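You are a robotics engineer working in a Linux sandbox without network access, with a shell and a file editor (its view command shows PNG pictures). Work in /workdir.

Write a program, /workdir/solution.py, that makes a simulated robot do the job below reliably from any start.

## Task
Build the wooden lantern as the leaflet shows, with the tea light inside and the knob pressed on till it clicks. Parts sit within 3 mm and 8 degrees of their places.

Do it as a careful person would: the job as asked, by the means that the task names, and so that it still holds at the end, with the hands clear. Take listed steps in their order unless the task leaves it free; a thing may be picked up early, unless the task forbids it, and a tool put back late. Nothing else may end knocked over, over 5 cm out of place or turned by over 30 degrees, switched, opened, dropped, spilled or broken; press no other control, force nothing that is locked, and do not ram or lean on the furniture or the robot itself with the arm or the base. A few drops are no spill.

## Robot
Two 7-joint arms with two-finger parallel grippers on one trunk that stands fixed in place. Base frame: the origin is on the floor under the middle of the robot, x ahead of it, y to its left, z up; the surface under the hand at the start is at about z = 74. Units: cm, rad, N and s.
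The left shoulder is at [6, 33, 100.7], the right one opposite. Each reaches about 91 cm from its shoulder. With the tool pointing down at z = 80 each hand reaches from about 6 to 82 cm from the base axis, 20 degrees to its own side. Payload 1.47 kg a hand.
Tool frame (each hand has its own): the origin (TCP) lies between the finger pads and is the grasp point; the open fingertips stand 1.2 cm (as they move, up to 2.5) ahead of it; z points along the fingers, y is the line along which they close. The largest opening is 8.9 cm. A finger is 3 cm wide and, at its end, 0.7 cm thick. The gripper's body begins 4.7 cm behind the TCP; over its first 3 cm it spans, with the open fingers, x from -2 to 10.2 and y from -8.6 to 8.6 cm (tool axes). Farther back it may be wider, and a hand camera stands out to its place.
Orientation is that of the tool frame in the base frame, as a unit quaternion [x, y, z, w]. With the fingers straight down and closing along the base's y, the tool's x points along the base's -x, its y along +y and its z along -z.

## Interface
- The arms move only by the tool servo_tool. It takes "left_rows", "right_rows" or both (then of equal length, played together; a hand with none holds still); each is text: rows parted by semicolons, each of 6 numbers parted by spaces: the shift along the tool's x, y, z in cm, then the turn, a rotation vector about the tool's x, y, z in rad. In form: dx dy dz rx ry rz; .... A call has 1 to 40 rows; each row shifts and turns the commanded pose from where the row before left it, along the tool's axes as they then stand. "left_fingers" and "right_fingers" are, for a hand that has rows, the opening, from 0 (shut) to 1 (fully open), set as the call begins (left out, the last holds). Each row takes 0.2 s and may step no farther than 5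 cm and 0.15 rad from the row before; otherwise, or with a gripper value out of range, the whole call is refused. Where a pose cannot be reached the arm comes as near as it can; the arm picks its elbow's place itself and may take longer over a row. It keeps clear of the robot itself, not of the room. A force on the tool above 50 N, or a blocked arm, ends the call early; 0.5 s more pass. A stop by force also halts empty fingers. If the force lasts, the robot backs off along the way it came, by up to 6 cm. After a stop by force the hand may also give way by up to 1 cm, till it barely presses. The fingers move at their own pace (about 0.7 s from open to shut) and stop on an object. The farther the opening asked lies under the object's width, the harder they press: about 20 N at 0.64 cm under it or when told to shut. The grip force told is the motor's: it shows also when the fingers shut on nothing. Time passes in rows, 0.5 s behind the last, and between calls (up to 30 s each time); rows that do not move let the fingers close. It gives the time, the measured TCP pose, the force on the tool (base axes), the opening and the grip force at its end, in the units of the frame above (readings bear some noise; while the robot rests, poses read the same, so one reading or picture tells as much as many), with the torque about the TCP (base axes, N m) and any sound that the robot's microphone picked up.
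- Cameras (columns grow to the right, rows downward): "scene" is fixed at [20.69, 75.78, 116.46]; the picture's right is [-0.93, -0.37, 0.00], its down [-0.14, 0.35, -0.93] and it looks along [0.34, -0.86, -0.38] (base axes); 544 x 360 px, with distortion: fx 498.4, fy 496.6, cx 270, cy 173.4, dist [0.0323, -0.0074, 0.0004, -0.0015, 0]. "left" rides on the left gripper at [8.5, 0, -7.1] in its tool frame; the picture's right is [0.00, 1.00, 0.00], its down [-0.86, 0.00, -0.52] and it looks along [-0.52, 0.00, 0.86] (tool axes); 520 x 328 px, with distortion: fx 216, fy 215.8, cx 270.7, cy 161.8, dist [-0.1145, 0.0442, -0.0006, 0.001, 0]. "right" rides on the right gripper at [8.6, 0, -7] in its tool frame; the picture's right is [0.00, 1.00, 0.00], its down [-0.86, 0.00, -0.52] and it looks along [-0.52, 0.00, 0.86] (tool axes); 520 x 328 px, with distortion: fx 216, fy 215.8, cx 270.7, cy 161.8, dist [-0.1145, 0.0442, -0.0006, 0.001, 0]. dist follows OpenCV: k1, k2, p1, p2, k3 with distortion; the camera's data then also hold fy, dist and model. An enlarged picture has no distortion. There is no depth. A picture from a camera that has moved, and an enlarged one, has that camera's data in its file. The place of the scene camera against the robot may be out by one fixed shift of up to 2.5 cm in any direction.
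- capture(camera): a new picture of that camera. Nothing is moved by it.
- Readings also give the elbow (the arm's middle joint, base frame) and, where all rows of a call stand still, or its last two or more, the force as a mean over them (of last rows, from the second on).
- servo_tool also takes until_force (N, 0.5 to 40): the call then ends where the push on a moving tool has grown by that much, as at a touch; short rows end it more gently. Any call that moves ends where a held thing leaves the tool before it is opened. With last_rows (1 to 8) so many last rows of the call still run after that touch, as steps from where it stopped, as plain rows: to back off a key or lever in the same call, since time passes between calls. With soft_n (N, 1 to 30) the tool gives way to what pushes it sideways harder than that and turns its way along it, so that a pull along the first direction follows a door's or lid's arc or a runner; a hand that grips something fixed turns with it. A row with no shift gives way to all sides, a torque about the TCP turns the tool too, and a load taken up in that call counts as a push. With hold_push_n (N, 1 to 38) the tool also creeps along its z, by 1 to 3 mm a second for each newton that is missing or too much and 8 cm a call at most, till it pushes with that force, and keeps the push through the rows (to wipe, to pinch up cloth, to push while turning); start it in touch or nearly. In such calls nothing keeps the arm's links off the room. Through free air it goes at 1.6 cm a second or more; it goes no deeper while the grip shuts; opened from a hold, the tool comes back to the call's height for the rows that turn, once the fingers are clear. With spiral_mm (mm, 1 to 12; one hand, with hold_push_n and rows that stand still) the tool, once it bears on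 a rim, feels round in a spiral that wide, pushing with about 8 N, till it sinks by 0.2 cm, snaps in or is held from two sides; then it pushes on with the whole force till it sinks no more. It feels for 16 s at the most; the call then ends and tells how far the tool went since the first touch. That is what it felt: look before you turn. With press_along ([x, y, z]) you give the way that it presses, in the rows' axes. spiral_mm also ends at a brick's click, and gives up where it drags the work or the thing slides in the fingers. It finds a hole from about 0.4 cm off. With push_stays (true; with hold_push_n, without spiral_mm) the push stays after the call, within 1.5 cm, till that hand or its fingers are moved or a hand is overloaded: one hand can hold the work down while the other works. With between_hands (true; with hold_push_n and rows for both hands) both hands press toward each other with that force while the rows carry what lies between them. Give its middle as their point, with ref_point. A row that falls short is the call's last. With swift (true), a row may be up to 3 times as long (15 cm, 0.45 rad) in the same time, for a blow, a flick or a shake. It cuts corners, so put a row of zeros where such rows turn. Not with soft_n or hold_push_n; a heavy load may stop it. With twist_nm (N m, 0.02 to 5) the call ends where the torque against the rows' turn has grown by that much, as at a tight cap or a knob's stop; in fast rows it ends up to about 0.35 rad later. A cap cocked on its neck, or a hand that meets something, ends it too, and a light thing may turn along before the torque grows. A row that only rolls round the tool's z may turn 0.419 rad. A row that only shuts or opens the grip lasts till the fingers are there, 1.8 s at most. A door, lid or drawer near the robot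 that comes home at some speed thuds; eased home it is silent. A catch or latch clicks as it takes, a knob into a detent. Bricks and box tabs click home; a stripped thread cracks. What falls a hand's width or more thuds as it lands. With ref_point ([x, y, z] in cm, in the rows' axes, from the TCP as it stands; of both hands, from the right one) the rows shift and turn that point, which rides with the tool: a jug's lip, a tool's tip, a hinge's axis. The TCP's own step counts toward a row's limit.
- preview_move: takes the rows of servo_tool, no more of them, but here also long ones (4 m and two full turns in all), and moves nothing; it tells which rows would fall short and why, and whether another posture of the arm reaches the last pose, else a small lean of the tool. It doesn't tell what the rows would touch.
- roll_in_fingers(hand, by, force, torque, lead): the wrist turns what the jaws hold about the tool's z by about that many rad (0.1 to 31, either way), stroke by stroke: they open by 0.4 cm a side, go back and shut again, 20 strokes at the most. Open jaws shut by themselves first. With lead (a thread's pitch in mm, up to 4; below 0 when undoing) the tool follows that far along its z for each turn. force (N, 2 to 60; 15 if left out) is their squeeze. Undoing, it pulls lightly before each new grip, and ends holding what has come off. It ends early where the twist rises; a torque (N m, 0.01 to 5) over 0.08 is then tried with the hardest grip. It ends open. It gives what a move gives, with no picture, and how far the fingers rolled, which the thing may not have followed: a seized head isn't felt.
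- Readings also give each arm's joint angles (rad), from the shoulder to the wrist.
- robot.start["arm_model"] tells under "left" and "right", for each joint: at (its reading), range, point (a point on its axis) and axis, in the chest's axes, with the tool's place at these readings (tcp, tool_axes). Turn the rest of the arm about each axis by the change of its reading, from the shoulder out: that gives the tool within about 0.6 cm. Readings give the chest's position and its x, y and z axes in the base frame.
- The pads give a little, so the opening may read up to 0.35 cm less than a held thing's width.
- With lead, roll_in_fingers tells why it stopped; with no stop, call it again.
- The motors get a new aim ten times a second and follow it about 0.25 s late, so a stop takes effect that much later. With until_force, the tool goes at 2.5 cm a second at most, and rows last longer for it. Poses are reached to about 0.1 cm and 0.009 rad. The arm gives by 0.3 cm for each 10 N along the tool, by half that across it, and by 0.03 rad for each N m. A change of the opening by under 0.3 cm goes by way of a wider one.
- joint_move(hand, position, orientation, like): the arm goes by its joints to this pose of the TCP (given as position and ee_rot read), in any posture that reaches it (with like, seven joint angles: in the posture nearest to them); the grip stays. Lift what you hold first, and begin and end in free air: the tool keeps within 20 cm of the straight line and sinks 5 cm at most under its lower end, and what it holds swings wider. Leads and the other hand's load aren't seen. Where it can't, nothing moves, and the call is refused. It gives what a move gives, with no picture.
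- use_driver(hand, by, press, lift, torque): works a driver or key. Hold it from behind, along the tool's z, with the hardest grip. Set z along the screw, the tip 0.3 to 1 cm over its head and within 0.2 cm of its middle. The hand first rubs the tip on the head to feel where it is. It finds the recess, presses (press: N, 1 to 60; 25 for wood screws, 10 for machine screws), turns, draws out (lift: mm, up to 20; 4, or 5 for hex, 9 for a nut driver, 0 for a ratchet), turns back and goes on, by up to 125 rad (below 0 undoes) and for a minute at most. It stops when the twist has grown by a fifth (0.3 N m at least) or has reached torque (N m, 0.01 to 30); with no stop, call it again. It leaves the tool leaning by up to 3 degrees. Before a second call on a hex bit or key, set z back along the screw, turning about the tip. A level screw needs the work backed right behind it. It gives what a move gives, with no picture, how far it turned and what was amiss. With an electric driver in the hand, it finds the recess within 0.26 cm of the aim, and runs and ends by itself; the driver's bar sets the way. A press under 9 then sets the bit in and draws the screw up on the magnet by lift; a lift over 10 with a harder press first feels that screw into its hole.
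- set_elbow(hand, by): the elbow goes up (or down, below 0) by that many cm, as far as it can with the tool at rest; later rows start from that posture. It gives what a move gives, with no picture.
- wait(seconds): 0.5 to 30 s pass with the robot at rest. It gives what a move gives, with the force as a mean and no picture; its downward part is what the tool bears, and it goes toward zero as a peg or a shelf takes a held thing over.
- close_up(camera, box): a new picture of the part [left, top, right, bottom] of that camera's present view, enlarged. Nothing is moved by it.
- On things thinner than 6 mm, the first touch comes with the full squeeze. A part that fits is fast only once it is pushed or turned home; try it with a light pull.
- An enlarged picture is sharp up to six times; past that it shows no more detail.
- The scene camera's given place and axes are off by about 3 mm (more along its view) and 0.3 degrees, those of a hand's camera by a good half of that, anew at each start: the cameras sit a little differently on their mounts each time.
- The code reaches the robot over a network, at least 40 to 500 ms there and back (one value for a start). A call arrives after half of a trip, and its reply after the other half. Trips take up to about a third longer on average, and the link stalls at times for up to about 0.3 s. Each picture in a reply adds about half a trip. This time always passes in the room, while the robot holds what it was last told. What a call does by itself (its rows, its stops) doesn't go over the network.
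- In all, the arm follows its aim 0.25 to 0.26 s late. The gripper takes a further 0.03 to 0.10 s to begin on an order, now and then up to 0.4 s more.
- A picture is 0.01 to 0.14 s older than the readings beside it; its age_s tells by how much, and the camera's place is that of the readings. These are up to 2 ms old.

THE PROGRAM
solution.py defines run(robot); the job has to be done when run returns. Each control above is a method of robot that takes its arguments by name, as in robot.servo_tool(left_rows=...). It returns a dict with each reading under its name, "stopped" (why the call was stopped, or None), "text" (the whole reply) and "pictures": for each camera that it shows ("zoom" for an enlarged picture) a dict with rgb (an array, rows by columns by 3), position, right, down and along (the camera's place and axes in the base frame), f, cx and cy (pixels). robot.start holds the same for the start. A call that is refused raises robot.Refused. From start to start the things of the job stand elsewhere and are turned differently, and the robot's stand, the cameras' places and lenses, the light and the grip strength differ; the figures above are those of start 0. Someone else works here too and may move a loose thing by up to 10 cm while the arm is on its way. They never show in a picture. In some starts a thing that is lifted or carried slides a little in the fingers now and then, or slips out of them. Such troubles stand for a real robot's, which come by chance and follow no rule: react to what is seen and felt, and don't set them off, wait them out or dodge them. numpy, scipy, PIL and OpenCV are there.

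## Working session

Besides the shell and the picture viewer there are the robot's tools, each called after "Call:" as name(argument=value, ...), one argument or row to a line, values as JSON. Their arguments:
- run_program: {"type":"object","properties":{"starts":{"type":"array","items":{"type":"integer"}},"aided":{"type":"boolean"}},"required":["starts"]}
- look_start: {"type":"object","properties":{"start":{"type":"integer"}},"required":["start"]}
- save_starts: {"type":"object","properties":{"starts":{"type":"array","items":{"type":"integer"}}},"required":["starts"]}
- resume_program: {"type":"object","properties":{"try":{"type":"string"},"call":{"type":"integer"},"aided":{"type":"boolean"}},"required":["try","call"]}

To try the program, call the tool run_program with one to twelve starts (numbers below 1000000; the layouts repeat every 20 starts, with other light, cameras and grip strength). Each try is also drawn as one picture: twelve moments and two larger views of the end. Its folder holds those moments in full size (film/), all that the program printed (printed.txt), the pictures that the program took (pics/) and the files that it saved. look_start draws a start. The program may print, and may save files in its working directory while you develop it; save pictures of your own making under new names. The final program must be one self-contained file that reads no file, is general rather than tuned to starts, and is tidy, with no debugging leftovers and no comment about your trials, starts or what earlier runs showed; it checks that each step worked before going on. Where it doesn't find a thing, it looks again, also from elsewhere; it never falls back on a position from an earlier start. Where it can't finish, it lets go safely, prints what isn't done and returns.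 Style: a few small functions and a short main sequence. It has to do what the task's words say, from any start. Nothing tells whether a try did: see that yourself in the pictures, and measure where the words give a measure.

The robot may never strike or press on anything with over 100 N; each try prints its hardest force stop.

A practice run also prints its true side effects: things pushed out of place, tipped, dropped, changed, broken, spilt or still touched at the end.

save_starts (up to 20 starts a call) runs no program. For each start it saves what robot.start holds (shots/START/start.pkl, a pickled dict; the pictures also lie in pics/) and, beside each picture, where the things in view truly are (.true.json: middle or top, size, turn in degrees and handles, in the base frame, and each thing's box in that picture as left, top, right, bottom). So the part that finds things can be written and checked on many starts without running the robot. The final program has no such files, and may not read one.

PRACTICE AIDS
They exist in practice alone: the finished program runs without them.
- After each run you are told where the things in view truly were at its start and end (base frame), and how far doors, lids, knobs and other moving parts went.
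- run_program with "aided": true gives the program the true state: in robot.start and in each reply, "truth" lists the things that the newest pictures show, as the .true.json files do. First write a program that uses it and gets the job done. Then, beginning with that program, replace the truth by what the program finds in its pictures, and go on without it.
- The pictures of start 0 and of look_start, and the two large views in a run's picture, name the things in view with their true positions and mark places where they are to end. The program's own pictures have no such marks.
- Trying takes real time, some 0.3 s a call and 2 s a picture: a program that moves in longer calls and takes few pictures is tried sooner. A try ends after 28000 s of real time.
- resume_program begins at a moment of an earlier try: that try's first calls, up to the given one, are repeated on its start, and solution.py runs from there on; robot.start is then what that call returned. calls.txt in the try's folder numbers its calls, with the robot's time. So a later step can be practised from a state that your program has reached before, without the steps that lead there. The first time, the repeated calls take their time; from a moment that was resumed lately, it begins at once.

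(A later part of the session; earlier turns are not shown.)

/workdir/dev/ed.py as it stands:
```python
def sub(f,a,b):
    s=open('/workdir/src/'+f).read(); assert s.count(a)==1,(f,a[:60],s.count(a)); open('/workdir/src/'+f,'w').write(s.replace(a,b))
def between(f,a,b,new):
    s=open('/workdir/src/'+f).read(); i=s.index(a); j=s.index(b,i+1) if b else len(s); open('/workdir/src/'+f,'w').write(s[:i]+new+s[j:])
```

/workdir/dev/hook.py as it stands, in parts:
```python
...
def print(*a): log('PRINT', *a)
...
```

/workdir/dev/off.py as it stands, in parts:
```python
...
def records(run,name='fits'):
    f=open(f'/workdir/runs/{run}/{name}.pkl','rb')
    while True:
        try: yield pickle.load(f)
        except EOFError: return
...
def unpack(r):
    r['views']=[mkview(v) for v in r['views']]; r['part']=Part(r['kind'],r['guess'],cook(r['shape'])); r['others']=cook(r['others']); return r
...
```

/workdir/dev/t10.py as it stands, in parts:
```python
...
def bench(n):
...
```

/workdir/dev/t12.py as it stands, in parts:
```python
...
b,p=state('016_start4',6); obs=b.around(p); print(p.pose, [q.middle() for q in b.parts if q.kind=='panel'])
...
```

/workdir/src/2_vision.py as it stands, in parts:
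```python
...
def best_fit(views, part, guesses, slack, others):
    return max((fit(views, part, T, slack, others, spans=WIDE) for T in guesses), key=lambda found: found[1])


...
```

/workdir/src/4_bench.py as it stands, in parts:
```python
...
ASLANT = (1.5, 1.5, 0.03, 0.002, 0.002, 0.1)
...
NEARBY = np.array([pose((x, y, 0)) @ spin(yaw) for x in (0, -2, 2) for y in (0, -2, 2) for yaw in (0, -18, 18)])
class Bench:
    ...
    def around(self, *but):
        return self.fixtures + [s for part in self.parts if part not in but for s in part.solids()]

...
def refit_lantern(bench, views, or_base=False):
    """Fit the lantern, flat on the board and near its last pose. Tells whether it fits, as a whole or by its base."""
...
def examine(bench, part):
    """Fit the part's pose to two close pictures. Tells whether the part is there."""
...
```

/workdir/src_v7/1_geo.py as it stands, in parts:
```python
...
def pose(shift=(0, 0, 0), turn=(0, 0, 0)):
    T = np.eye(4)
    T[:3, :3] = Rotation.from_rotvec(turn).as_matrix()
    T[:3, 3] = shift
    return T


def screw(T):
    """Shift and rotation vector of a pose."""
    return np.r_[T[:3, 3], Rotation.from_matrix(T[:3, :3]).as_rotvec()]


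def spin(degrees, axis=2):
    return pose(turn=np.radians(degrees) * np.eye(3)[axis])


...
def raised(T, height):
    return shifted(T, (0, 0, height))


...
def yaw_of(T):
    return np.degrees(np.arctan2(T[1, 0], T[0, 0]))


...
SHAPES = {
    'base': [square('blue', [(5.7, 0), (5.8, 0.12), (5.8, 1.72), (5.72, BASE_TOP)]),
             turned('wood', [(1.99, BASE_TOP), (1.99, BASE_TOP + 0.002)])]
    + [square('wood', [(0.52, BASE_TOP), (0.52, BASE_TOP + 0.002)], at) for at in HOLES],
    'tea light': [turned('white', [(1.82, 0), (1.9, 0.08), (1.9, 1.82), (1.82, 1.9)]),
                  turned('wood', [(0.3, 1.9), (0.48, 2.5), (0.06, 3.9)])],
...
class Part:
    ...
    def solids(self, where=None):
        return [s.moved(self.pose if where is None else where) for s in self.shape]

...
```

```bash
cd /workdir; for d in runs/035_*; do echo "== $d"; grep -h "PRINT\|SOUND thud\|end real\|REFUSED\|Traceback" $d/log.txt | grep -v "is built" | cut -c1-150; done
```

```text
== runs/035_start109
[636] PRINT Trying again: the frame slipped out of the fingers
[826] end real 785 cpu 64
== runs/035_start120
[869] end real 806 cpu 64
== runs/035_start121
[797] end real 749 cpu 58
== runs/035_start122
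[1021] end real 974 cpu 64
== runs/035_start123
[782] end real 717 cpu 59
== runs/035_start124
[148] PRINT Trying again: the tea light slipped out of the fingers
[785] PRINT Trying again: the frame is not where it was
[1050] end real 988 cpu 85
== runs/035_start125
[751] end real 705 cpu 61
== runs/035_start126
[118] PRINT Trying again: the tea light is not where it was
[880] end real 848 cpu 74
== runs/035_start127
[124] PRINT Trying again: the tea light is not where it was
[854] end real 795 cpu 65
== runs/035_start206
[550] PRINT Trying again: the panel slipped out of the fingers
[608] PRINT Putting off: the panel is hard to take where it lies
[1002] PRINT Putting off: the base is not to be found
[1258] PRINT Trying again: the panel slipped out of the fingers
[1573] end real 1554 cpu 326
```

```bash
cd /workdir; awk -F'[][]' '$2>=540 && $2<=1330' runs/035_start206/log.txt | cut -c1-200
```

```text
[547]   stop 309 cross/travel/enter [66.05, 4.96, 96.95] [-0.4, -0.5, 1.3] stopped in row 10 (left hand): the held thing left the tool; the commanded pose is now the measured one
[550] PRINT Trying again: the panel slipped out of the fingers
[557]  fit#47 call 315 examine panel l s=0.00 d=[ 0. -0.  0.] [ 0. -0. -0.] at [66.05  4.95 91.83] tilt 2 
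[574]  fit#48 call 325 identify panel l s=0.92 d=[-0.97 -1.65 -0.18] [-74.9  68.   38.2] at [66.2  -1.15 79.58] tilt 99  of 8 first 0.19
[574] identify panel near [66.05  4.95 91.83] s=0.91 at [66.21 -1.14 79.58] z [-0.28 -0.95  0.15]  cpu 4
[593]  fit#49 call 330 examine panel l s=0.85 d=[ 0.02 -0.01  0.12] [-0.1 -0.1  0.1] at [66.23 -1.15 79.7 ] tilt 81 
[593]  fit#50 call 330 examine base l s=0.65 d=[ 0.22 -0.04  0.  ] [-0.2 -0.1 -0.2] at [65.1  -6.5  75.81] tilt 0 
[608] PRINT Putting off: the panel is hard to take where it lies
[608]  fit#51 call 337 refit_lantern base r s=0.61 d=[-0.2   0.09  0.04] [-0.  -0.2  0.4] at [64.9  -6.41 75.87] tilt 0  of 28 first 0.61
[652]  fit#52 call 344 examine panel l s=0.92 d=[-0.   -0.47 -0.14] [ 0.1  0.1 -0.1] at [71.09 10.98 79.9 ] tilt 0 
[652] plan panel l w0.4 cost 9 seat pick [71 11 85] yaw 90 lean -7 [ 61 -16   6  65 -77] put [61 -6 87] yaw 91 lean -8 [ 59 -34   5  60 -58] call 344
[658]  fit#53 call 347 take panel l s=0.96 d=[ 0.01  0.1  -0.  ] [-0.  -0.1 -0. ] at [71.09 11.08 79.9 ] tilt 0 
[671]  fit#54 call 356 take_aim panel l s=0.93 d=[ 0.09 -0.03  0.05] [-0.1 -0.1  0. ] at [60.63 -6.5  94.13] tilt 0 
[671]  fit#55 call 356 take_aim base l s=0.69 d=[ 0.22 -0.12  0.  ] [-0.  -0.  -0.3] at [65.12 -6.53 75.87] tilt 0 
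[700]  fit#56 call 371 examine panel r s=0.93 d=[-0.14  0.21 -0.01] [ 1.6  0.6 -0.3] at [60.76 -6.37 81.92] tilt 2 
[700]  fit#57 call 371 examine base r s=0.75 d=[-0.2   0.08 -0.04] [-0.1  0.1  0.4] at [64.92 -6.45 75.83] tilt 0 
[709]  fit#58 call 376 examine panel r s=0.99 d=[-0.24  0.05  0.02] [0.1 0.2 0.1] at [65.99 -1.1  79.72] tilt 81 
[709]  fit#59 call 376 examine base r s=0.69 d=[-0.01 -0.02  0.02] [ 0.   0.1 -0.3] at [64.92 -6.47 75.85] tilt 0 
[718]  fit#60 call 380 refit_lantern base r s=0.65 d=[ 0.01  0.02 -0.03] [-0.  -0.   0.2] at [64.93 -6.45 75.8 ] tilt 0  of 28 first 0.65
[718] plan panel l w0 cost 341 rest pick [65 -8 85] yaw 90 lean -20 [ 60 -30  16  55 -70] put [64  2 85] yaw 90 lean -20 [ 56 -23  17  51 -80] call 380
[779]  fit#61 call 393 examine panel l s=0.03 d=[ 0.74 -0.28 -0.14] [-4.8 -7.  -6.5] at [66.71  8.62 79.59] tilt 79 
[794]  fit#62 call 402 identify panel l s=0.72 d=[-0.43  0.05 -0.76] [-126.7   17.9  -18.4] at [64.85  1.78 78.93] tilt 127  of 6 first 0.26
[794] identify panel near [65.97  8.9  79.73] s=0.70 at [64.86  1.79 78.9 ] z [-0.33 -0.73  0.6 ]  cpu 3
[809]  fit#63 call 408 examine panel l s=0.76 d=[ 0.03 -0.03  0.06] [ 0.1  0.8 -1.1] at [64.89  1.76 78.96] tilt 53 
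[809]  fit#64 call 408 examine base l s=0.04 d=[0.01 0.19 0.  ] [-0.  -0.   3.6] at [64.93 -6.25 75.8 ] tilt 0 
[824]  fit#65 call 415 refit_lantern base r s=0.11 d=[-2.32  2.77  0.  ] [  0.    0.1 -19.3] at [62.61 -3.67 75.83] tilt 0  of 28 first 0.03
[824]  fit#66 call 415 refit_lantern base r s=0.49 d=[-2.29  3.74 -0.  ] [ -0.   -0.  -24.9] at [62.64 -2.7  75.82] tilt 0  of 27 first 0.05
[864]  fit#67 call 424 identify base r s=0.09 d=[-0.57 -0.52  0.06] [ 0.8  2.2 76.8] at [69.79 -4.91 73.58] tilt 2  of 8 first 0.06
[864] identify base near [64.93 -6.45 75.8 ] s=0.09 at [69.83 -4.83 73.47] z [0.03 0.01 1.  ]  cpu 9
[910]  fit#68 call 447 identify base r s=0.17 d=[18.2  -1.62  1.62] [ 2.4  1.9 78.4] at [70.23 -6.09 75.25] tilt 3  of 8 first 0.04
[910] identify base near [62. -7. 74.] s=0.05 at [52.31 -4.73 73.47] z [-0.05  0.03  1.  ]  cpu 9
[941]  fit#69 call 457 identify base r s=0.08 d=[-1.21 -0.96 -1.94] [  2.8  -7.4 132.6] at [ 91.9  -15.48  78.2 ] tilt 6  of 8 first 0.05
[941] identify base near [ 88.4 -14.6  74. ] s=0.06 at [ 94.45 -15.22  80.8 ] z [-0.07  0.04  1.  ]  cpu 9
[972]  fit#70 call 469 identify base l s=0.07 d=[ 1.17  0.23 -0.01] [-2.9 -5.5  3.2] at [94.   42.19 74.95] tilt 6  of 8 first 0.07
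[972] identify base near [78.4 34.6 74. ] s=0.05 at [91.64 40.99 75.15] z [-0.09  0.03  1.  ]  cpu 9
[1002]  fit#71 call 478 identify base l s=0.08 d=[-6.    3.15 -0.04] [  0.4   6.8 132.1] at [79.68 42.18 74.6 ] tilt 5  of 8 first 0.05
[1002] identify base near [76.  46.6 74. ] s=0.06 at [79.9  42.49 74.59] z [0.01 0.07 1.  ]  cpu 8
[1002] PRINT Putting off: the base is not to be found
[1024]  fit#72 call 484 examine panel l s=0.73 d=[ 0.   -0.01  0.02] [-0.   0.1 -0. ] at [64.89  1.75 78.99] tilt 53 
[1024]  fit#73 call 484 examine base l s=0.04 d=[-0.05  0.09  0.  ] [ 0. -0.  2.] at [64.88 -6.36 75.8 ] tilt 0 
[1037]  fit#74 call 491 refit_lantern base r s=0.11 d=[-2.3   2.92 -0.01] [  0.    0.1 -19.7] at [62.63 -3.52 75.82] tilt 0  of 28 first 0.04
[1037]  fit#75 call 491 refit_lantern base r s=0.55 d=[-2.28  3.77 -0.  ] [ -0.    0.  -24.8] at [62.65 -2.67 75.82] tilt 0  of 27 first 0.05
[1037] plan panel l w0 cost 304 rest pick [73  4 79] yaw -90 lean 20 [ 62 -18  17  58  98] put [68  4 79] yaw -90 lean 20 [ 57 -20  18  49  96] call 491
[1103]  fit#76 call 506 examine panel l s=0.29 d=[0.57 0.52 0.23] [-2.9  7.6 17.4] at [60.45  2.27 79.24] tilt 48 
[1118]  fit#77 call 515 identify panel l s=0.66 d=[ 1.2  -3.31 -1.24] [-103.2  -52.7  -42.1] at [60.38  1.25 78.7 ] tilt 112  of 14 first 0.09
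[1118] identify panel near [59.89  1.74 79.  ] s=0.65 at [60.38  1.25 78.69] z [-0.09 -0.93  0.37]  cpu 5
[1137]  fit#78 call 521 examine panel l s=0.84 d=[ 0.1  -0.08 -0.1 ] [1.8 1.3 0.3] at [60.48  1.17 78.6 ] tilt 70 
[1137]  fit#79 call 521 examine base l s=0.08 d=[ 0.   -0.07 -0.  ] [0.  0.  5.8] at [62.65 -2.74 75.82] tilt 0 
[1146]  fit#80 call 525 refit_lantern base l s=0.56 d=[-2.61 -1.04  0.  ] [ 0.1 -0.1 18.6] at [60.04 -3.71 75.83] tilt 0  of 28 first 0.08
[1146]  fit#81 call 525 refit_lantern base l s=0.62 d=[-2.63 -1.03 -0.  ] [ 0.  -0.  18.9] at [60.02 -3.71 75.82] tilt 0  of 27 first 0.08
[1146] plan panel r w7.3 cost 125 rest pick [60  5 79] yaw 268 lean 28 [60 46 28 69 26] put [51 22 78] yaw 90 lean 8 [  61   49    4   54 -136] call 525
[1188]  fit#82 call 530 take panel r s=0.93 d=[-0.08 -0.11  0.01] [ 0.  -0.   0.8] at [60.4   1.06 78.61] tilt 70 
[1228]  fit#83 call 550 examine panel l s=0.82 d=[ 0.15 -0.05 -0.21] [-1.7 -3.3  0.4] at [51.19 24.78 75.03] tilt 92 
[1236]  fit#84 call 554 refit_lantern base l s=0.80 d=[-0.36 -0.01 -0.06] [ 0.  -0.1  2. ] at [59.66 -3.72 75.77] tilt 0 
[1236] plan panel l w7.3 cost 44 seat pick [51 29 77] yaw 90 lean -52 [  43   16   44   65 -146] put [60  3 89] yaw 267 lean 37 [ 51 -19  35  52  79] call 554
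[1245]  fit#85 call 557 take panel l s=0.71 d=[-0.02 -0.04 -0.02] [ 0.1  0.  -0.2] at [51.18 24.75 75.12] tilt 90 
[1255]   stop 564 cross/travel/enter [53.78, 20.94, 85.95] [0.1, 0.1, 0.2] stopped in row 11 (left hand): the held thing left the tool; the commanded pose is now the measured one
[1258] PRINT Trying again: the panel slipped out of the fingers
[1265]  fit#86 call 570 examine panel l s=0.09 d=[-0.29  1.44  0.25] [-6.9  4.2 -3. ] at [54.24 18.42 83.47] tilt 79 
[1280]  fit#87 call 580 identify panel l s=0.87 d=[-0.95  1.69 -4.26] [-90.6 -12.4  10.4] at [51.78 21.29 74.98] tilt 91  of 6 first 0.08
[1280] identify panel near [54.54 16.98 83.22] s=0.87 at [51.78 21.29 74.98] z [-0.25  0.97 -0.02]  cpu 3
[1295]  fit#88 call 585 examine panel l s=1.00 d=[ 0.02 -0.1  -0.06] [ 2.   0.4 -0.2] at [51.79 21.19 74.92] tilt 89 
[1304]  fit#89 call 589 refit_lantern base l s=0.77 d=[-0.04 -0.04 -0.09] [ 0.1 -0.1 -0. ] at [59.62 -3.76 75.74] tilt 0 
[1304] plan panel l w7.3 cost 54 seat pick [51 25 77] yaw -76 lean 37 [36  3 47 40 54] put [60  3 89] yaw 87 lean -52 [  50  -15   50   58 -116] call 589
[1313]  fit#90 call 592 take panel l s=0.83 d=[ 0.09  0.24 -0.02] [ 0.2  0.  -0.1] at [51.88 21.43 75.12] tilt 90 
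[1327]  fit#91 call 599 take_aim panel l s=0.89 d=[ 0.18 -0.05 -0.27] [ 0.  -0.2 -0.3] at [60.02  0.5  93.75] tilt 0 
[1327]  fit#92 call 599 take_aim base l s=0.87 d=[0.02 0.01 0.  ] [-0.1 -0.   0.1] at [59.64 -3.76 75.74] tilt 0 
```

View /workdir/runs/035_start206/film.png

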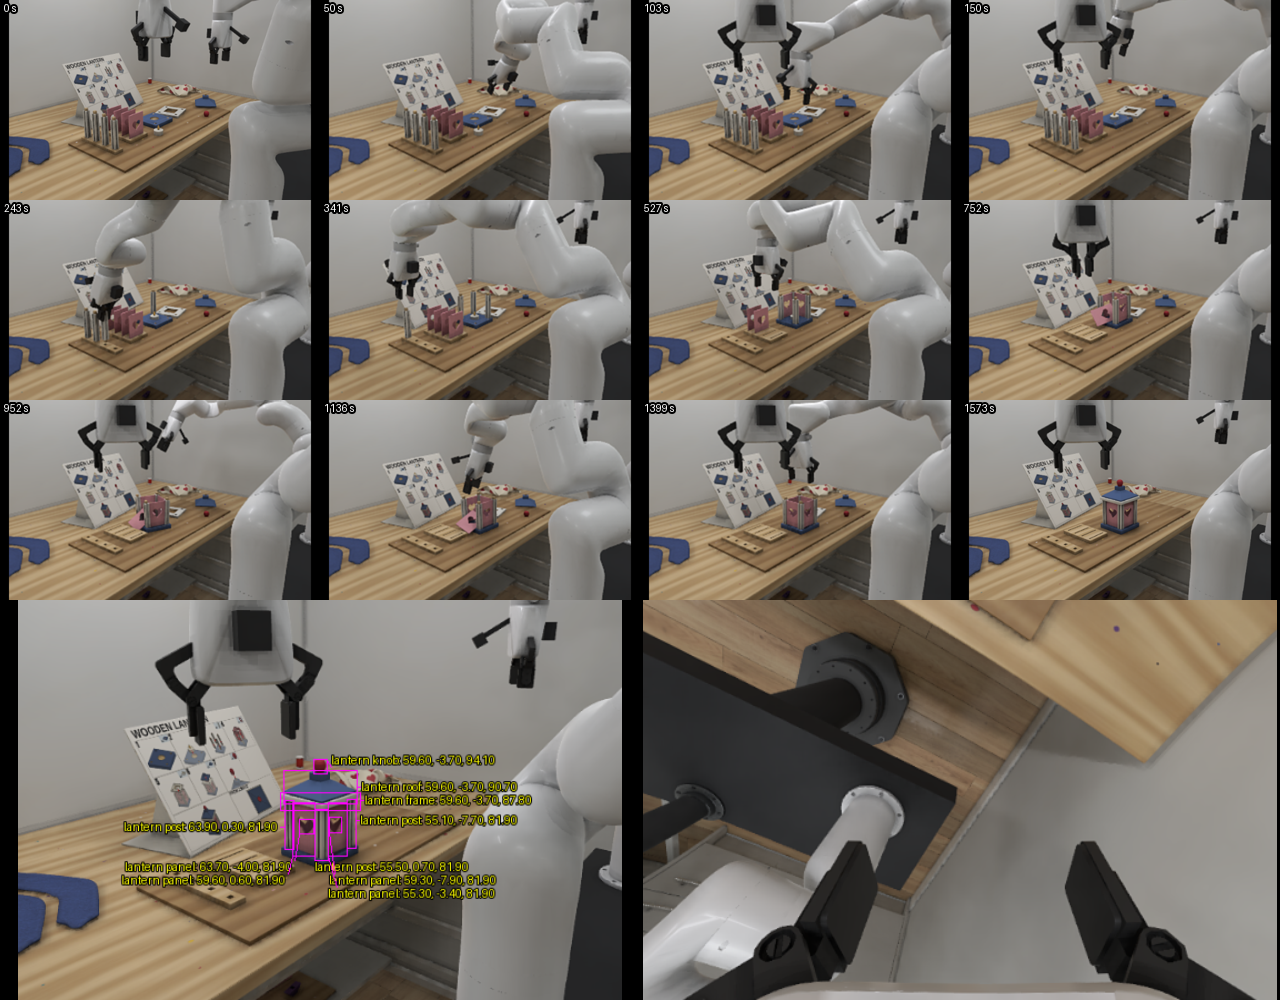

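```bash
cd /workdir/dev; python3 - <<'E'
from ed import *
between('4_bench.py','def refit_lantern(','def examine(','''def refit_lantern(bench, views, or_base=False):
    """Fit the lantern, flat on the board and near its last pose. Tells whether it fits, as a whole or by its base."""
    lantern, others = bench.lantern, bench.around(bench.lantern)
    last = pose((*lantern.pose[:2, 3], bench.board[2, 3])) @ spin(yaw_of(lantern.pose))
    where, score = best_fit(views, lantern, [last], ASLANT, others)
    for _ in range(2):
        if score < 0.75:
            where, score = best_fit(views, lantern, last @ NEARBY, ASLANT, others)
            last = where
    if score < 0.6 and or_base:
        pieces = lantern.solids(where)[len(SHAPES['base']):]
        where, score = best_fit(views, Part('base', where), where @ NEARBY, ASLANT, others + pieces)
    lantern.pose = where if score > 0.5 else lantern.pose
    return score > 0.5


''')
E
cat > t52.py <<'E'
import os; os.environ['OPENBLAS_NUM_THREADS']='1'
from off import *
from multiprocessing import Pool
cv2.setNumThreads(1)
jobs=[]
for d in sorted(glob.glob('/workdir/runs/0[23]*/fits.pkl')):
    run=d.split('/')[-2]
    if run<'026': continue
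    for j,r in enumerate(records(run)):
        if r['name']=='refit_lantern' and len(r['shape'])>6: jobs.append((run,j,r))
def one(k):
    run,j,r=jobs[k]; r=unpack(dict(r)); p=r['part']; out=[]
    R=np.random.default_rng(k); w0,s0=best_fit(r['views'],p,[r['where']],ASLANT,r['others']); w0,s0=best_fit(r['views'],p,[w0],ASLANT,r['others'])
    a=R.uniform(0,6.28); p.pose=w0@pose((4*np.cos(a),4*np.sin(a),0))@spin(R.uniform(-30,30))
    class B: lantern=p; board=raised(np.eye(4),w0[2,3]); around=staticmethod(lambda *a:r['others'])
    t=time.process_time(); ok=refit_lantern(B,r['views'],len(r['views'])>1); d=screw(inv(w0)@p.pose)
    return run,j,round(s0,2),ok,round(norm(d[:2]),2),round(np.degrees(d[5])),round(time.process_time()-t)
print(len(jobs))
with Pool(2) as P: R=P.map(one,range(0,len(jobs),max(1,len(jobs)//30)),1)
for r in R:
    if not r[3] or r[4]>0.3 or abs(r[5])>2: print(*r)
print(len(R),'cpu',np.mean([r[-1] for r in R]))
E
time python3 t52.py; time SRC=/workdir/src_v7 python3 t52.py
```

```text
96
32 cpu 29.28125
96
Still running in the background as job /tmp/bash_jobs.1000/d9dc4e47bf63 (pid 11263).
real	8m30.781s
user	16m21.391s
sys	0m0.434s
```

```bash
cat /tmp/bash_jobs.1000/d9dc4e47bf63/stdout
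```

```text
96
32 cpu 29.28125
96
026_start59 40 0.78 False 4.0 -6 22
026_start62 81 0.82 False 4.0 -12 22
028_start24 83 0.8 False 4.0 -21 23
035_start109 62 0.8 False 4.0 17 24
035_start206 80 0.55 False 4.0 3 20
32 cpu 19.46875
```

```bash
cd /workdir/dev; python3 - <<'E'
from ed import *
sub('4_bench.py','''    for _ in range(2):
        if score < 0.75:
''','''    for enough in (0.75, 0.65):
        if score < enough:
''')
E
cd ..; cp -r src src_v8; sed -i "s/^_P = .*/_P = {'tea light': 0.3, 'post': 0.25, 'panel': 0.25, 'frame': 0.3, 'roof': 0.3, 'knob': 0.3}/" dev/drop.py; ./mk.sh dev/hook.py dev/drop.py
```

```text
(no output)
```

Call:
run_program(
  starts=[65,66,67,68,69,71,72,73],
  aided=true,
)

```text
start 65: the program ran to its end; ended at 1323 s after 625 calls; force stops 0; side effects: none; picture: runs/036_start65/film.png
truly, at the start (base frame, cm): battery tea light middle [54.8, 5.7, 76.8], turned -107.0 degrees; lantern post middle [37.5, 28.0, 81.3], turned -90.0 degrees; lantern post middle [42.5, 28.0, 81.3], turned -90.0 degrees; lantern post middle [47.5, 28.0, 81.3], turned -90.0 degrees; lantern post middle [52.5, 28.0, 81.3], turned -90.0 degrees; lantern panel middle [39.0, 16.0, 80.1], turned -90.0 degrees; lantern panel middle [43.0, 16.0, 80.1], turned -90.0 degrees; lantern panel middle [47.0, 16.0, 80.1], turned -90.0 degrees; lantern panel middle [51.0, 16.0, 80.1], turned -90.0 degrees; lantern frame middle [29.8, -9.5, 75.5], turned -44.0 degrees; lantern roof middle [33.3, -33.8, 78.0], turned 17.0 degrees; lantern knob middle [54.8, -34.3, 76.2], turned 48.0 degrees; lantern base middle [45.0, -1.5, 75.8], turned -90.0 degrees; lantern project board middle [41.0, -1.5, 75.1], turned -90.0 degrees; lantern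 leaflet middle [71.4, -14.1, 87.3], turned -84.0 degrees; blue sock middle [64.9, 44.5, 74.4], its own corners (two of the hem, then the upper outer ends) [[50.8, 48.3, 74.5], [64.1, 38.0, 74.5], [80.1, 45.2, 74.6], [77.4, 50.3, 74.7]], the middle of its top edge [62.0, 45.0, 74.1], 100% lying open
truly, at the end (base frame, cm): battery tea light middle [45.2, -1.4, 78.0], turned -42.0 degrees; lantern post middle [49.3, -5.6, 81.9], turned -91.0 degrees; lantern post middle [49.4, 2.8, 81.9], turned -91.0 degrees; lantern post middle [41.0, -5.6, 81.9], turned 180.0 degrees; lantern post middle [41.0, 2.9, 81.9], turned 0.0 degrees; lantern panel middle [49.4, -1.5, 81.9], turned -91.0 degrees; lantern panel middle [45.1, -5.6, 81.9], turned 0.0 degrees; lantern panel middle [41.0, -1.4, 81.9], turned -90.0 degrees; lantern panel middle [45.3, 2.8, 81.9], turned -1.0 degrees; lantern frame middle [45.2, -1.3, 87.8], turned -91.0 degrees; lantern roof middle [45.1, -1.4, 90.7], turned -1.0 degrees; lantern knob middle [45.1, -1.4, 94.1], turned 94.0 degrees

start 66: the program ran to its end; ended at 2518 s after 1127 calls; force stops 0; side effects: none; picture: runs/036_start66/film.png
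truly, at the start (base frame, cm): battery tea light middle [55.4, 2.3, 76.8], turned -167.0 degrees; lantern post middle [57.5, 23.0, 81.3], turned -90.0 degrees; lantern post middle [62.5, 23.0, 81.3], turned -90.0 degrees; lantern post middle [67.5, 23.0, 81.3], turned -90.0 degrees; lantern post middle [72.5, 23.0, 81.3], turned -90.0 degrees; lantern panel middle [59.0, 11.0, 80.1], turned -90.0 degrees; lantern panel middle [63.0, 11.0, 80.1], turned -90.0 degrees; lantern panel middle [67.0, 11.0, 80.1], turned -90.0 degrees; lantern panel middle [71.0, 11.0, 80.1], turned -90.0 degrees; lantern frame middle [66.7, -20.8, 75.5], turned -75.0 degrees; lantern roof middle [60.3, -42.2, 78.0], turned -147.0 degrees; lantern knob middle [51.1, -27.5, 76.2], turned 18.0 degrees; lantern project board middle [61.0, -6.5, 75.1], turned -90.0 degrees; lantern base middle [65.0, -6.5, 75.8], turned -90.0 degrees
truly, at the end (base frame, cm): lantern post middle [69.2, -2.2, 81.9], turned -89.0 degrees; lantern post middle [60.9, -10.7, 81.9], turned -179.0 degrees; lantern post middle [60.8, -2.3, 81.9], turned -88.0 degrees; lantern panel middle [60.8, -6.5, 81.9], turned 91.0 degrees; lantern panel middle [69.2, -6.5, 81.9], turned -90.0 degrees; lantern panel middle [65.1, -10.6, 81.9], turned 1.0 degrees; lantern panel middle [65.1, -2.3, 81.9], turned 0.0 degrees; lantern frame middle [65.1, -6.4, 87.8], turned -89.0 degrees; lantern roof middle [65.1, -6.4, 90.7], turned 91.0 degrees; lantern knob middle [65.1, -6.4, 94.1], turned 39.0 degrees

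start 67: the program ran to its end; ended at 1818 s after 881 calls; force stops 0; side effects: none; picture: runs/036_start67/film.png
truly, at the start (base frame, cm): battery tea light middle [43.9, -23.5, 76.8], turned -131.0 degrees; lantern post middle [42.5, 18.0, 81.3], turned -90.0 degrees; lantern post middle [47.5, 18.0, 81.3], turned -90.0 degrees; lantern post middle [52.5, 18.0, 81.3], turned -90.0 degrees; lantern post middle [57.5, 18.0, 81.3], turned -90.0 degrees; lantern panel middle [44.0, 6.0, 80.1], turned -90.0 degrees; lantern panel middle [48.0, 6.0, 80.1], turned -90.0 degrees; lantern panel middle [52.0, 6.0, 80.1], turned -90.0 degrees; lantern panel middle [56.0, 6.0, 80.1], turned -90.0 degrees; lantern frame middle [56.2, -31.6, 75.5], turned 85.0 degrees; lantern roof middle [45.6, -52.3, 77.1], turned 146.0 degrees; lantern knob middle [64.8, -45.1, 75.3], turned -151.0 degrees; lantern base middle [50.0, -11.5, 75.8], turned -90.0 degrees; lantern project board middle [46.0, -11.5, 75.1], turned -90.0 degrees; tea towel middle [70.7, -60.0, 76.1], its own corners [[82.1, -51.1, 75.4], [81.8, -59.7, 75.0], [61.1, -69.2, 74.1], [73.8, -55.9, 78.6]], 21% lying open
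truly, at the end (base frame, cm): battery tea light middle [50.0, -11.5, 78.0], turned -133.0 degrees; lantern post middle [54.3, -15.6, 81.9], turned -179.0 degrees; lantern post middle [54.1, -7.2, 81.9], turned -89.0 degrees; lantern post middle [45.9, -15.8, 81.9], turned -179.0 degrees; lantern post middle [45.7, -7.4, 81.9], turned -88.0 degrees; lantern panel middle [50.0, -15.6, 81.9], turned -179.0 degrees; lantern panel middle [49.9, -7.3, 81.9], turned 1.0 degrees; lantern panel middle [45.8, -11.5, 81.9], turned -89.0 degrees; lantern frame middle [50.0, -11.4, 87.8], turned 91.0 degrees; lantern roof middle [50.0, -11.5, 90.7], turned -89.0 degrees; lantern knob middle [50.0, -11.5, 94.1], turned -36.0 degrees

start 68: the program ran to its end; ended at 1161 s after 619 calls; force stops 0; side effects: none; picture: runs/036_start68/film.png
truly, at the start (base frame, cm): battery tea light middle [65.8, -16.7, 76.8], turned 56.0 degrees; lantern post middle [47.5, 13.0, 81.3], turned -90.0 degrees; lantern post middle [52.5, 13.0, 81.3], turned -90.0 degrees; lantern post middle [57.5, 13.0, 81.3], turned -90.0 degrees; lantern post middle [62.5, 13.0, 81.3], turned -90.0 degrees; lantern panel middle [49.0, 1.0, 80.1], turned -90.0 degrees; lantern panel middle [53.0, 1.0, 80.1], turned -90.0 degrees; lantern panel middle [57.0, 1.0, 80.1], turned -90.0 degrees; lantern panel middle [61.0, 1.0, 80.1], turned -90.0 degrees; lantern frame middle [38.0, -19.1, 75.5], turned -85.0 degrees; lantern roof middle [52.9, -51.4, 78.0], turned 158.0 degrees; lantern knob middle [77.6, -51.0, 75.3], turned 36.0 degrees; lantern base middle [55.0, -16.5, 75.8], turned -90.0 degrees; lantern project board middle [51.0, -16.5, 75.1], turned -90.0 degrees
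truly, at the end (base frame, cm): battery tea light middle [55.0, -16.5, 78.0], turned 66.0 degrees; lantern post middle [59.3, -20.5, 81.9], turned 91.0 degrees; lantern post middle [59.1, -12.1, 81.9], turned -179.0 degrees; lantern post middle [50.8, -20.7, 81.9], turned 91.0 degrees; lantern post middle [50.7, -12.3, 81.9], turned -88.0 degrees; lantern panel middle [59.2, -16.4, 81.9], turned -89.0 degrees; lantern panel middle [55.1, -20.6, 81.9], turned -178.0 degrees; lantern panel middle [54.9, -12.3, 81.9], turned -179.0 degrees; lantern panel middle [50.8, -16.6, 81.9], turned -89.0 degrees; lantern frame middle [55.0, -16.5, 87.8], turned -179.0 degrees; lantern roof middle [55.1, -16.5, 90.7], turned -179.0 degrees; lantern knob middle [55.1, -16.5, 94.1], turned -175.0 degrees

start 69: the program ran to its end; ended at 1191 s after 614 calls; force stops 0; side effects: none; picture: runs/036_start69/film.png
truly, at the start (base frame, cm): battery tea light middle [28.1, -27.4, 76.8], turned 131.0 degrees; lantern post middle [37.5, 13.0, 81.3], turned -90.0 degrees; lantern post middle [42.5, 13.0, 81.3], turned -90.0 degrees; lantern post middle [47.5, 13.0, 81.3], turned -90.0 degrees; lantern post middle [52.5, 13.0, 81.3], turned -90.0 degrees; lantern panel middle [39.0, 1.0, 80.1], turned -90.0 degrees; lantern panel middle [43.0, 1.0, 80.1], turned -90.0 degrees; lantern panel middle [47.0, 1.0, 80.1], turned -90.0 degrees; lantern panel middle [51.0, 1.0, 80.1], turned -90.0 degrees; lantern frame middle [48.5, -32.5, 75.5], turned -86.0 degrees; lantern roof middle [29.1, -18.1, 78.0], turned -2.0 degrees; lantern knob middle [38.5, -51.3, 76.2], turned 2.0 degrees; lantern base middle [45.0, -16.5, 75.8], turned -90.0 degrees; lantern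 project board middle [41.0, -16.5, 75.1], turned -90.0 degrees; lantern leaflet middle [71.6, -28.2, 87.3], turned -80.0 degrees
truly, at the end (base frame, cm): battery tea light middle [44.9, -16.3, 78.0], turned -173.0 degrees; lantern post middle [49.3, -20.4, 81.9], turned -178.0 degrees; lantern post middle [40.9, -20.6, 81.9], turned -89.0 degrees; lantern post middle [49.2, -12.0, 81.9], turned -89.0 degrees; lantern post middle [40.8, -12.2, 81.9], turned -89.0 degrees; lantern panel middle [45.1, -20.5, 81.9], turned -179.0 degrees; lantern panel middle [49.2, -16.2, 81.9], turned -90.0 degrees; lantern panel middle [40.8, -16.3, 81.9], turned -89.0 degrees; lantern panel middle [45.0, -12.1, 81.9], turned -178.0 degrees; lantern frame middle [45.0, -16.3, 87.8], turned -89.0 degrees; lantern roof middle [45.1, -16.3, 90.7], turned 91.0 degrees; lantern knob middle [45.1, -16.3, 94.1], turned 56.0 degrees; lantern base middle [45.0, -16.3, 75.8], turned -89.0 degrees; lantern project board middle [41.0, -16.5, 75.1], turned -90.0 degrees

start 71: the program ran to its end; ended at 1045 s after 553 calls; force stops 0; side effects: none; picture: runs/036_start71/film.png
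truly, at the start (base frame, cm): battery tea light middle [55.2, -33.3, 76.8], turned -108.0 degrees; lantern post middle [52.5, 13.0, 81.3], turned -90.0 degrees; lantern post middle [57.5, 13.0, 81.3], turned -90.0 degrees; lantern post middle [62.5, 13.0, 81.3], turned -90.0 degrees; lantern post middle [67.5, 13.0, 81.3], turned -90.0 degrees; lantern panel middle [54.0, 1.0, 80.1], turned -90.0 degrees; lantern panel middle [58.0, 1.0, 80.1], turned -90.0 degrees; lantern panel middle [62.0, 1.0, 80.1], turned -90.0 degrees; lantern panel middle [66.0, 1.0, 80.1], turned -90.0 degrees; lantern frame middle [44.9, -4.4, 75.5], turned 100.0 degrees; lantern roof middle [66.1, -29.2, 78.0], turned -91.0 degrees; lantern knob middle [47.4, -46.9, 76.2], turned -101.0 degrees; lantern base middle [60.0, -16.5, 75.8], turned -90.0 degrees; lantern project board middle [56.0, -16.5, 75.1], turned -90.0 degrees
truly, at the end (base frame, cm): battery tea light middle [60.0, -16.7, 78.0], turned -77.0 degrees; lantern post middle [64.2, -12.5, 81.9], turned -90.0 degrees; lantern post middle [55.8, -12.5, 81.9], turned -90.0 degrees; lantern panel middle [60.1, -20.9, 81.9], turned -180.0 degrees; lantern panel middle [60.1, -12.5, 81.9], turned 180.0 degrees; lantern frame middle [60.1, -16.7, 87.8], turned 90.0 degrees; lantern roof middle [60.1, -16.6, 90.7], turned -180.0 degrees; lantern knob middle [60.1, -16.6, 94.1], turned -68.0 degrees

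start 72: the program ran to its end; ended at 1253 s after 609 calls; force stops 0; side effects: none; picture: runs/036_start72/film.png
truly, at the start (base frame, cm): battery tea light middle [51.2, -10.9, 76.8], turned 100.0 degrees; lantern post middle [52.5, 28.0, 81.3], turned -90.0 degrees; lantern post middle [57.5, 28.0, 81.3], turned -90.0 degrees; lantern post middle [62.5, 28.0, 81.3], turned -90.0 degrees; lantern post middle [67.5, 28.0, 81.3], turned -90.0 degrees; lantern panel middle [54.0, 16.0, 80.1], turned -90.0 degrees; lantern panel middle [58.0, 16.0, 80.1], turned -90.0 degrees; lantern panel middle [62.0, 16.0, 80.1], turned -90.0 degrees; lantern panel middle [66.0, 16.0, 80.1], turned -90.0 degrees; lantern frame middle [66.8, -15.8, 75.5], turned -91.0 degrees; lantern roof middle [63.0, -44.7, 77.1], turned 112.0 degrees; lantern knob middle [58.1, -13.2, 76.2], turned 163.0 degrees; lantern base middle [60.0, -1.5, 75.8], turned -90.0 degrees; lantern project board middle [56.0, -1.5, 75.1], turned -90.0 degrees
truly, at the end (base frame, cm): battery tea light middle [59.9, -1.6, 78.0], turned 114.0 degrees; lantern post middle [64.2, -5.9, 81.9], turned -91.0 degrees; lantern post middle [64.2, 2.5, 81.9], turned -90.0 degrees; lantern post middle [55.7, -5.8, 81.9], turned -91.0 degrees; lantern post middle [55.8, 2.6, 81.9], turned -91.0 degrees; lantern panel middle [55.8, -1.6, 81.9], turned 89.0 degrees; lantern panel middle [64.2, -1.6, 81.9], turned 89.0 degrees; lantern panel middle [60.0, -5.9, 81.9], turned -1.0 degrees; lantern panel middle [60.1, 2.5, 81.9], turned -1.0 degrees; lantern frame middle [60.0, -1.6, 87.8], turned 179.0 degrees; lantern roof middle [60.0, -1.6, 90.7], turned 89.0 degrees; lantern knob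 middle [60.0, -1.6, 94.1], turned -172.0 degrees

start 73: the program ran to its end; ended at 1343 s after 739 calls; force stops 0; side effects: none; picture: runs/036_start73/film.png
truly, at the start (base frame, cm): battery tea light middle [36.1, -12.2, 76.8], turned -112.0 degrees; lantern post middle [42.5, 23.0, 81.3], turned -90.0 degrees; lantern post middle [47.5, 23.0, 81.3], turned -90.0 degrees; lantern post middle [52.5, 23.0, 81.3], turned -90.0 degrees; lantern post middle [57.5, 23.0, 81.3], turned -90.0 degrees; lantern panel middle [44.0, 11.0, 80.1], turned -90.0 degrees; lantern panel middle [48.0, 11.0, 80.1], turned -90.0 degrees; lantern panel middle [52.0, 11.0, 80.1], turned -90.0 degrees; lantern panel middle [56.0, 11.0, 80.1], turned -90.0 degrees; lantern frame middle [55.4, -20.8, 75.5], turned 74.0 degrees; lantern roof middle [47.4, -39.2, 78.0], turned 53.0 degrees; lantern knob middle [32.9, -23.2, 76.2], turned 53.0 degrees; lantern project board middle [46.0, -6.5, 75.1], turned -90.0 degrees; lantern base middle [50.0, -6.5, 75.8], turned -90.0 degrees; lantern leaflet middle [77.0, 0.5, 87.3], turned -85.0 degrees; blue sock middle [69.9, 39.6, 74.4], its own corners (two of the hem, then the upper outer ends) [[55.8, 43.3, 74.5], [69.1, 33.0, 74.5], [85.1, 40.2, 74.6], [82.4, 45.3, 74.7]], the middle of its top edge [67.1, 40.0, 74.1], 100% lying open
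truly, at the end (base frame, cm): battery tea light middle [49.3, -6.3, 78.0], turned -78.0 degrees; lantern post middle [53.6, -10.3, 81.9], turned -88.0 degrees; lantern post middle [53.3, -1.9, 81.9], turned -87.0 degrees; lantern post middle [45.2, -10.6, 81.9], turned -178.0 degrees; lantern post middle [44.9, -2.2, 81.9], turned -88.0 degrees; lantern panel middle [45.0, -6.5, 81.9], turned -88.0 degrees; lantern panel middle [53.4, -6.0, 81.9], turned 92.0 degrees; lantern panel middle [49.4, -10.4, 81.9], turned 3.0 degrees; lantern panel middle [49.1, -2.1, 81.9], turned 2.0 degrees; lantern frame middle [49.2, -6.2, 87.8], turned 92.0 degrees; lantern roof middle [49.2, -6.2, 90.7], turned 92.0 degrees; lantern knob middle [49.2, -6.2, 94.1], turned 51.0 degrees
```

```bash
cd /workdir; for d in runs/036_*; do echo "== $d"; grep -h "PRINT\|DROP\|end real\|REFUSED\|Traceback\|go_over" $d/log.txt | grep -v "slipped out" | cut -c1-130; done
```

```text
== runs/036_start65
[371] DROP post [51.23 25.22 93.92]
[518] go_over 5 -> 5
[677] DROP panel [46.18  9.36 92.58]
[842] PRINT Putting off: the panel is hard to take where it lies
[906] go_over 7 -> 7
[1145] go_over 9 -> 9
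[1316] PRINT The lantern is built.
[1323] end real 1330 cpu 112
== runs/036_start66
[317] DROP post [62.15 -3.62 86.71]
[459] go_over 4 -> 4
[555] DROP panel [59.06 10.98 92.9 ]
[622] PRINT Putting off: the panel is hard to take where it lies
[662] go_over 5 -> 5
[1098] go_over 9 -> 9
[1182] DROP roof [ 64.14 -13.97  93.92]
[1345] PRINT Putting off: the roof is not to be found
[1483] PRINT Putting off: the roof is not to be found
[1876] PRINT Trying again: the right arm was stopped on its way: stopped in row 3 (right hand): the force on the tool changed by a
[2031] PRINT Putting off: the roof is not to be found
[2199] PRINT Putting off: the roof is not to be found
[2510] PRINT The lantern is built.
[2518] end real 2285 cpu 340
== runs/036_start67
[536] DROP panel [51.   -0.86 92.57]
[727] go_over 8 -> 8
[868] DROP roof [ 49.46 -15.85  94.05]
[1022] PRINT Putting off: the roof is not to be found
[1415] PRINT Putting off: the knob is hard to take where it lies
[1438] PRINT Putting off: the knob is hard to take where it lies
[1570] PRINT Trying again: the hand met something on its way to the knob
[1811] PRINT The lantern is built.
[1818] end real 1853 cpu 283
== runs/036_start68
[140] DROP tea light [ 56.27 -16.64  81.05]
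[221] go_over 1 -> 1
[371] go_over 2 -> 2
[467] DROP post [55.02  1.63 94.25]
[616] go_over 4 -> 4
[1028] PRINT Trying again: the knob is not where it was
[1154] PRINT The lantern is built.
[1161] end real 1065 cpu 108
== runs/036_start69
[322] DROP post [48.69 -6.76 91.89]
[471]   REFUSED joint_move it found no way there; nothing moved
[541] go_over 4 -> 4
[741] DROP panel [ 42.84 -10.6   96.03]
[915] go_over 8 -> 8
[1039] DROP roof [ 31.68 -17.96  93.05]
[1184] PRINT The lantern is built.
[1191] end real 1131 cpu 102
== runs/036_start71
[725] DROP roof [ 62.83 -22.49  93.97]
[849] PRINT Putting off: the roof is hard to take where it lies
[1038] PRINT The lantern is built.
[1045] end real 941 cpu 80
== runs/036_start72
[481] DROP panel [56.52 11.58 93.81]
[534] PRINT Putting off: the panel is hard to take where it lies
[583] go_over 5 -> 5
[1015] go_over 9 -> 9
[1044] DROP frame [ 66.25 -14.38  91.45]
[1245] PRINT The lantern is built.
[1253] end real 1237 cpu 133
== runs/036_start73
[122] DROP tea light [49.95 -6.49 81.29]
[200] go_over 1 -> 1
[469] DROP panel [49.79  0.93 95.18]
[609] PRINT Putting off: the panel is hard to take where it lies
[644] go_over 5 -> 5
[674] DROP panel [49.49  6.73 94.09]
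[824] go_over 6 -> 6
[1122] go_over 9 -> 9
[1199] DROP roof [ 48.38 -24.14  91.81]
[1335] PRINT The lantern is built.
[1342] end real 1423 cpu 167
```

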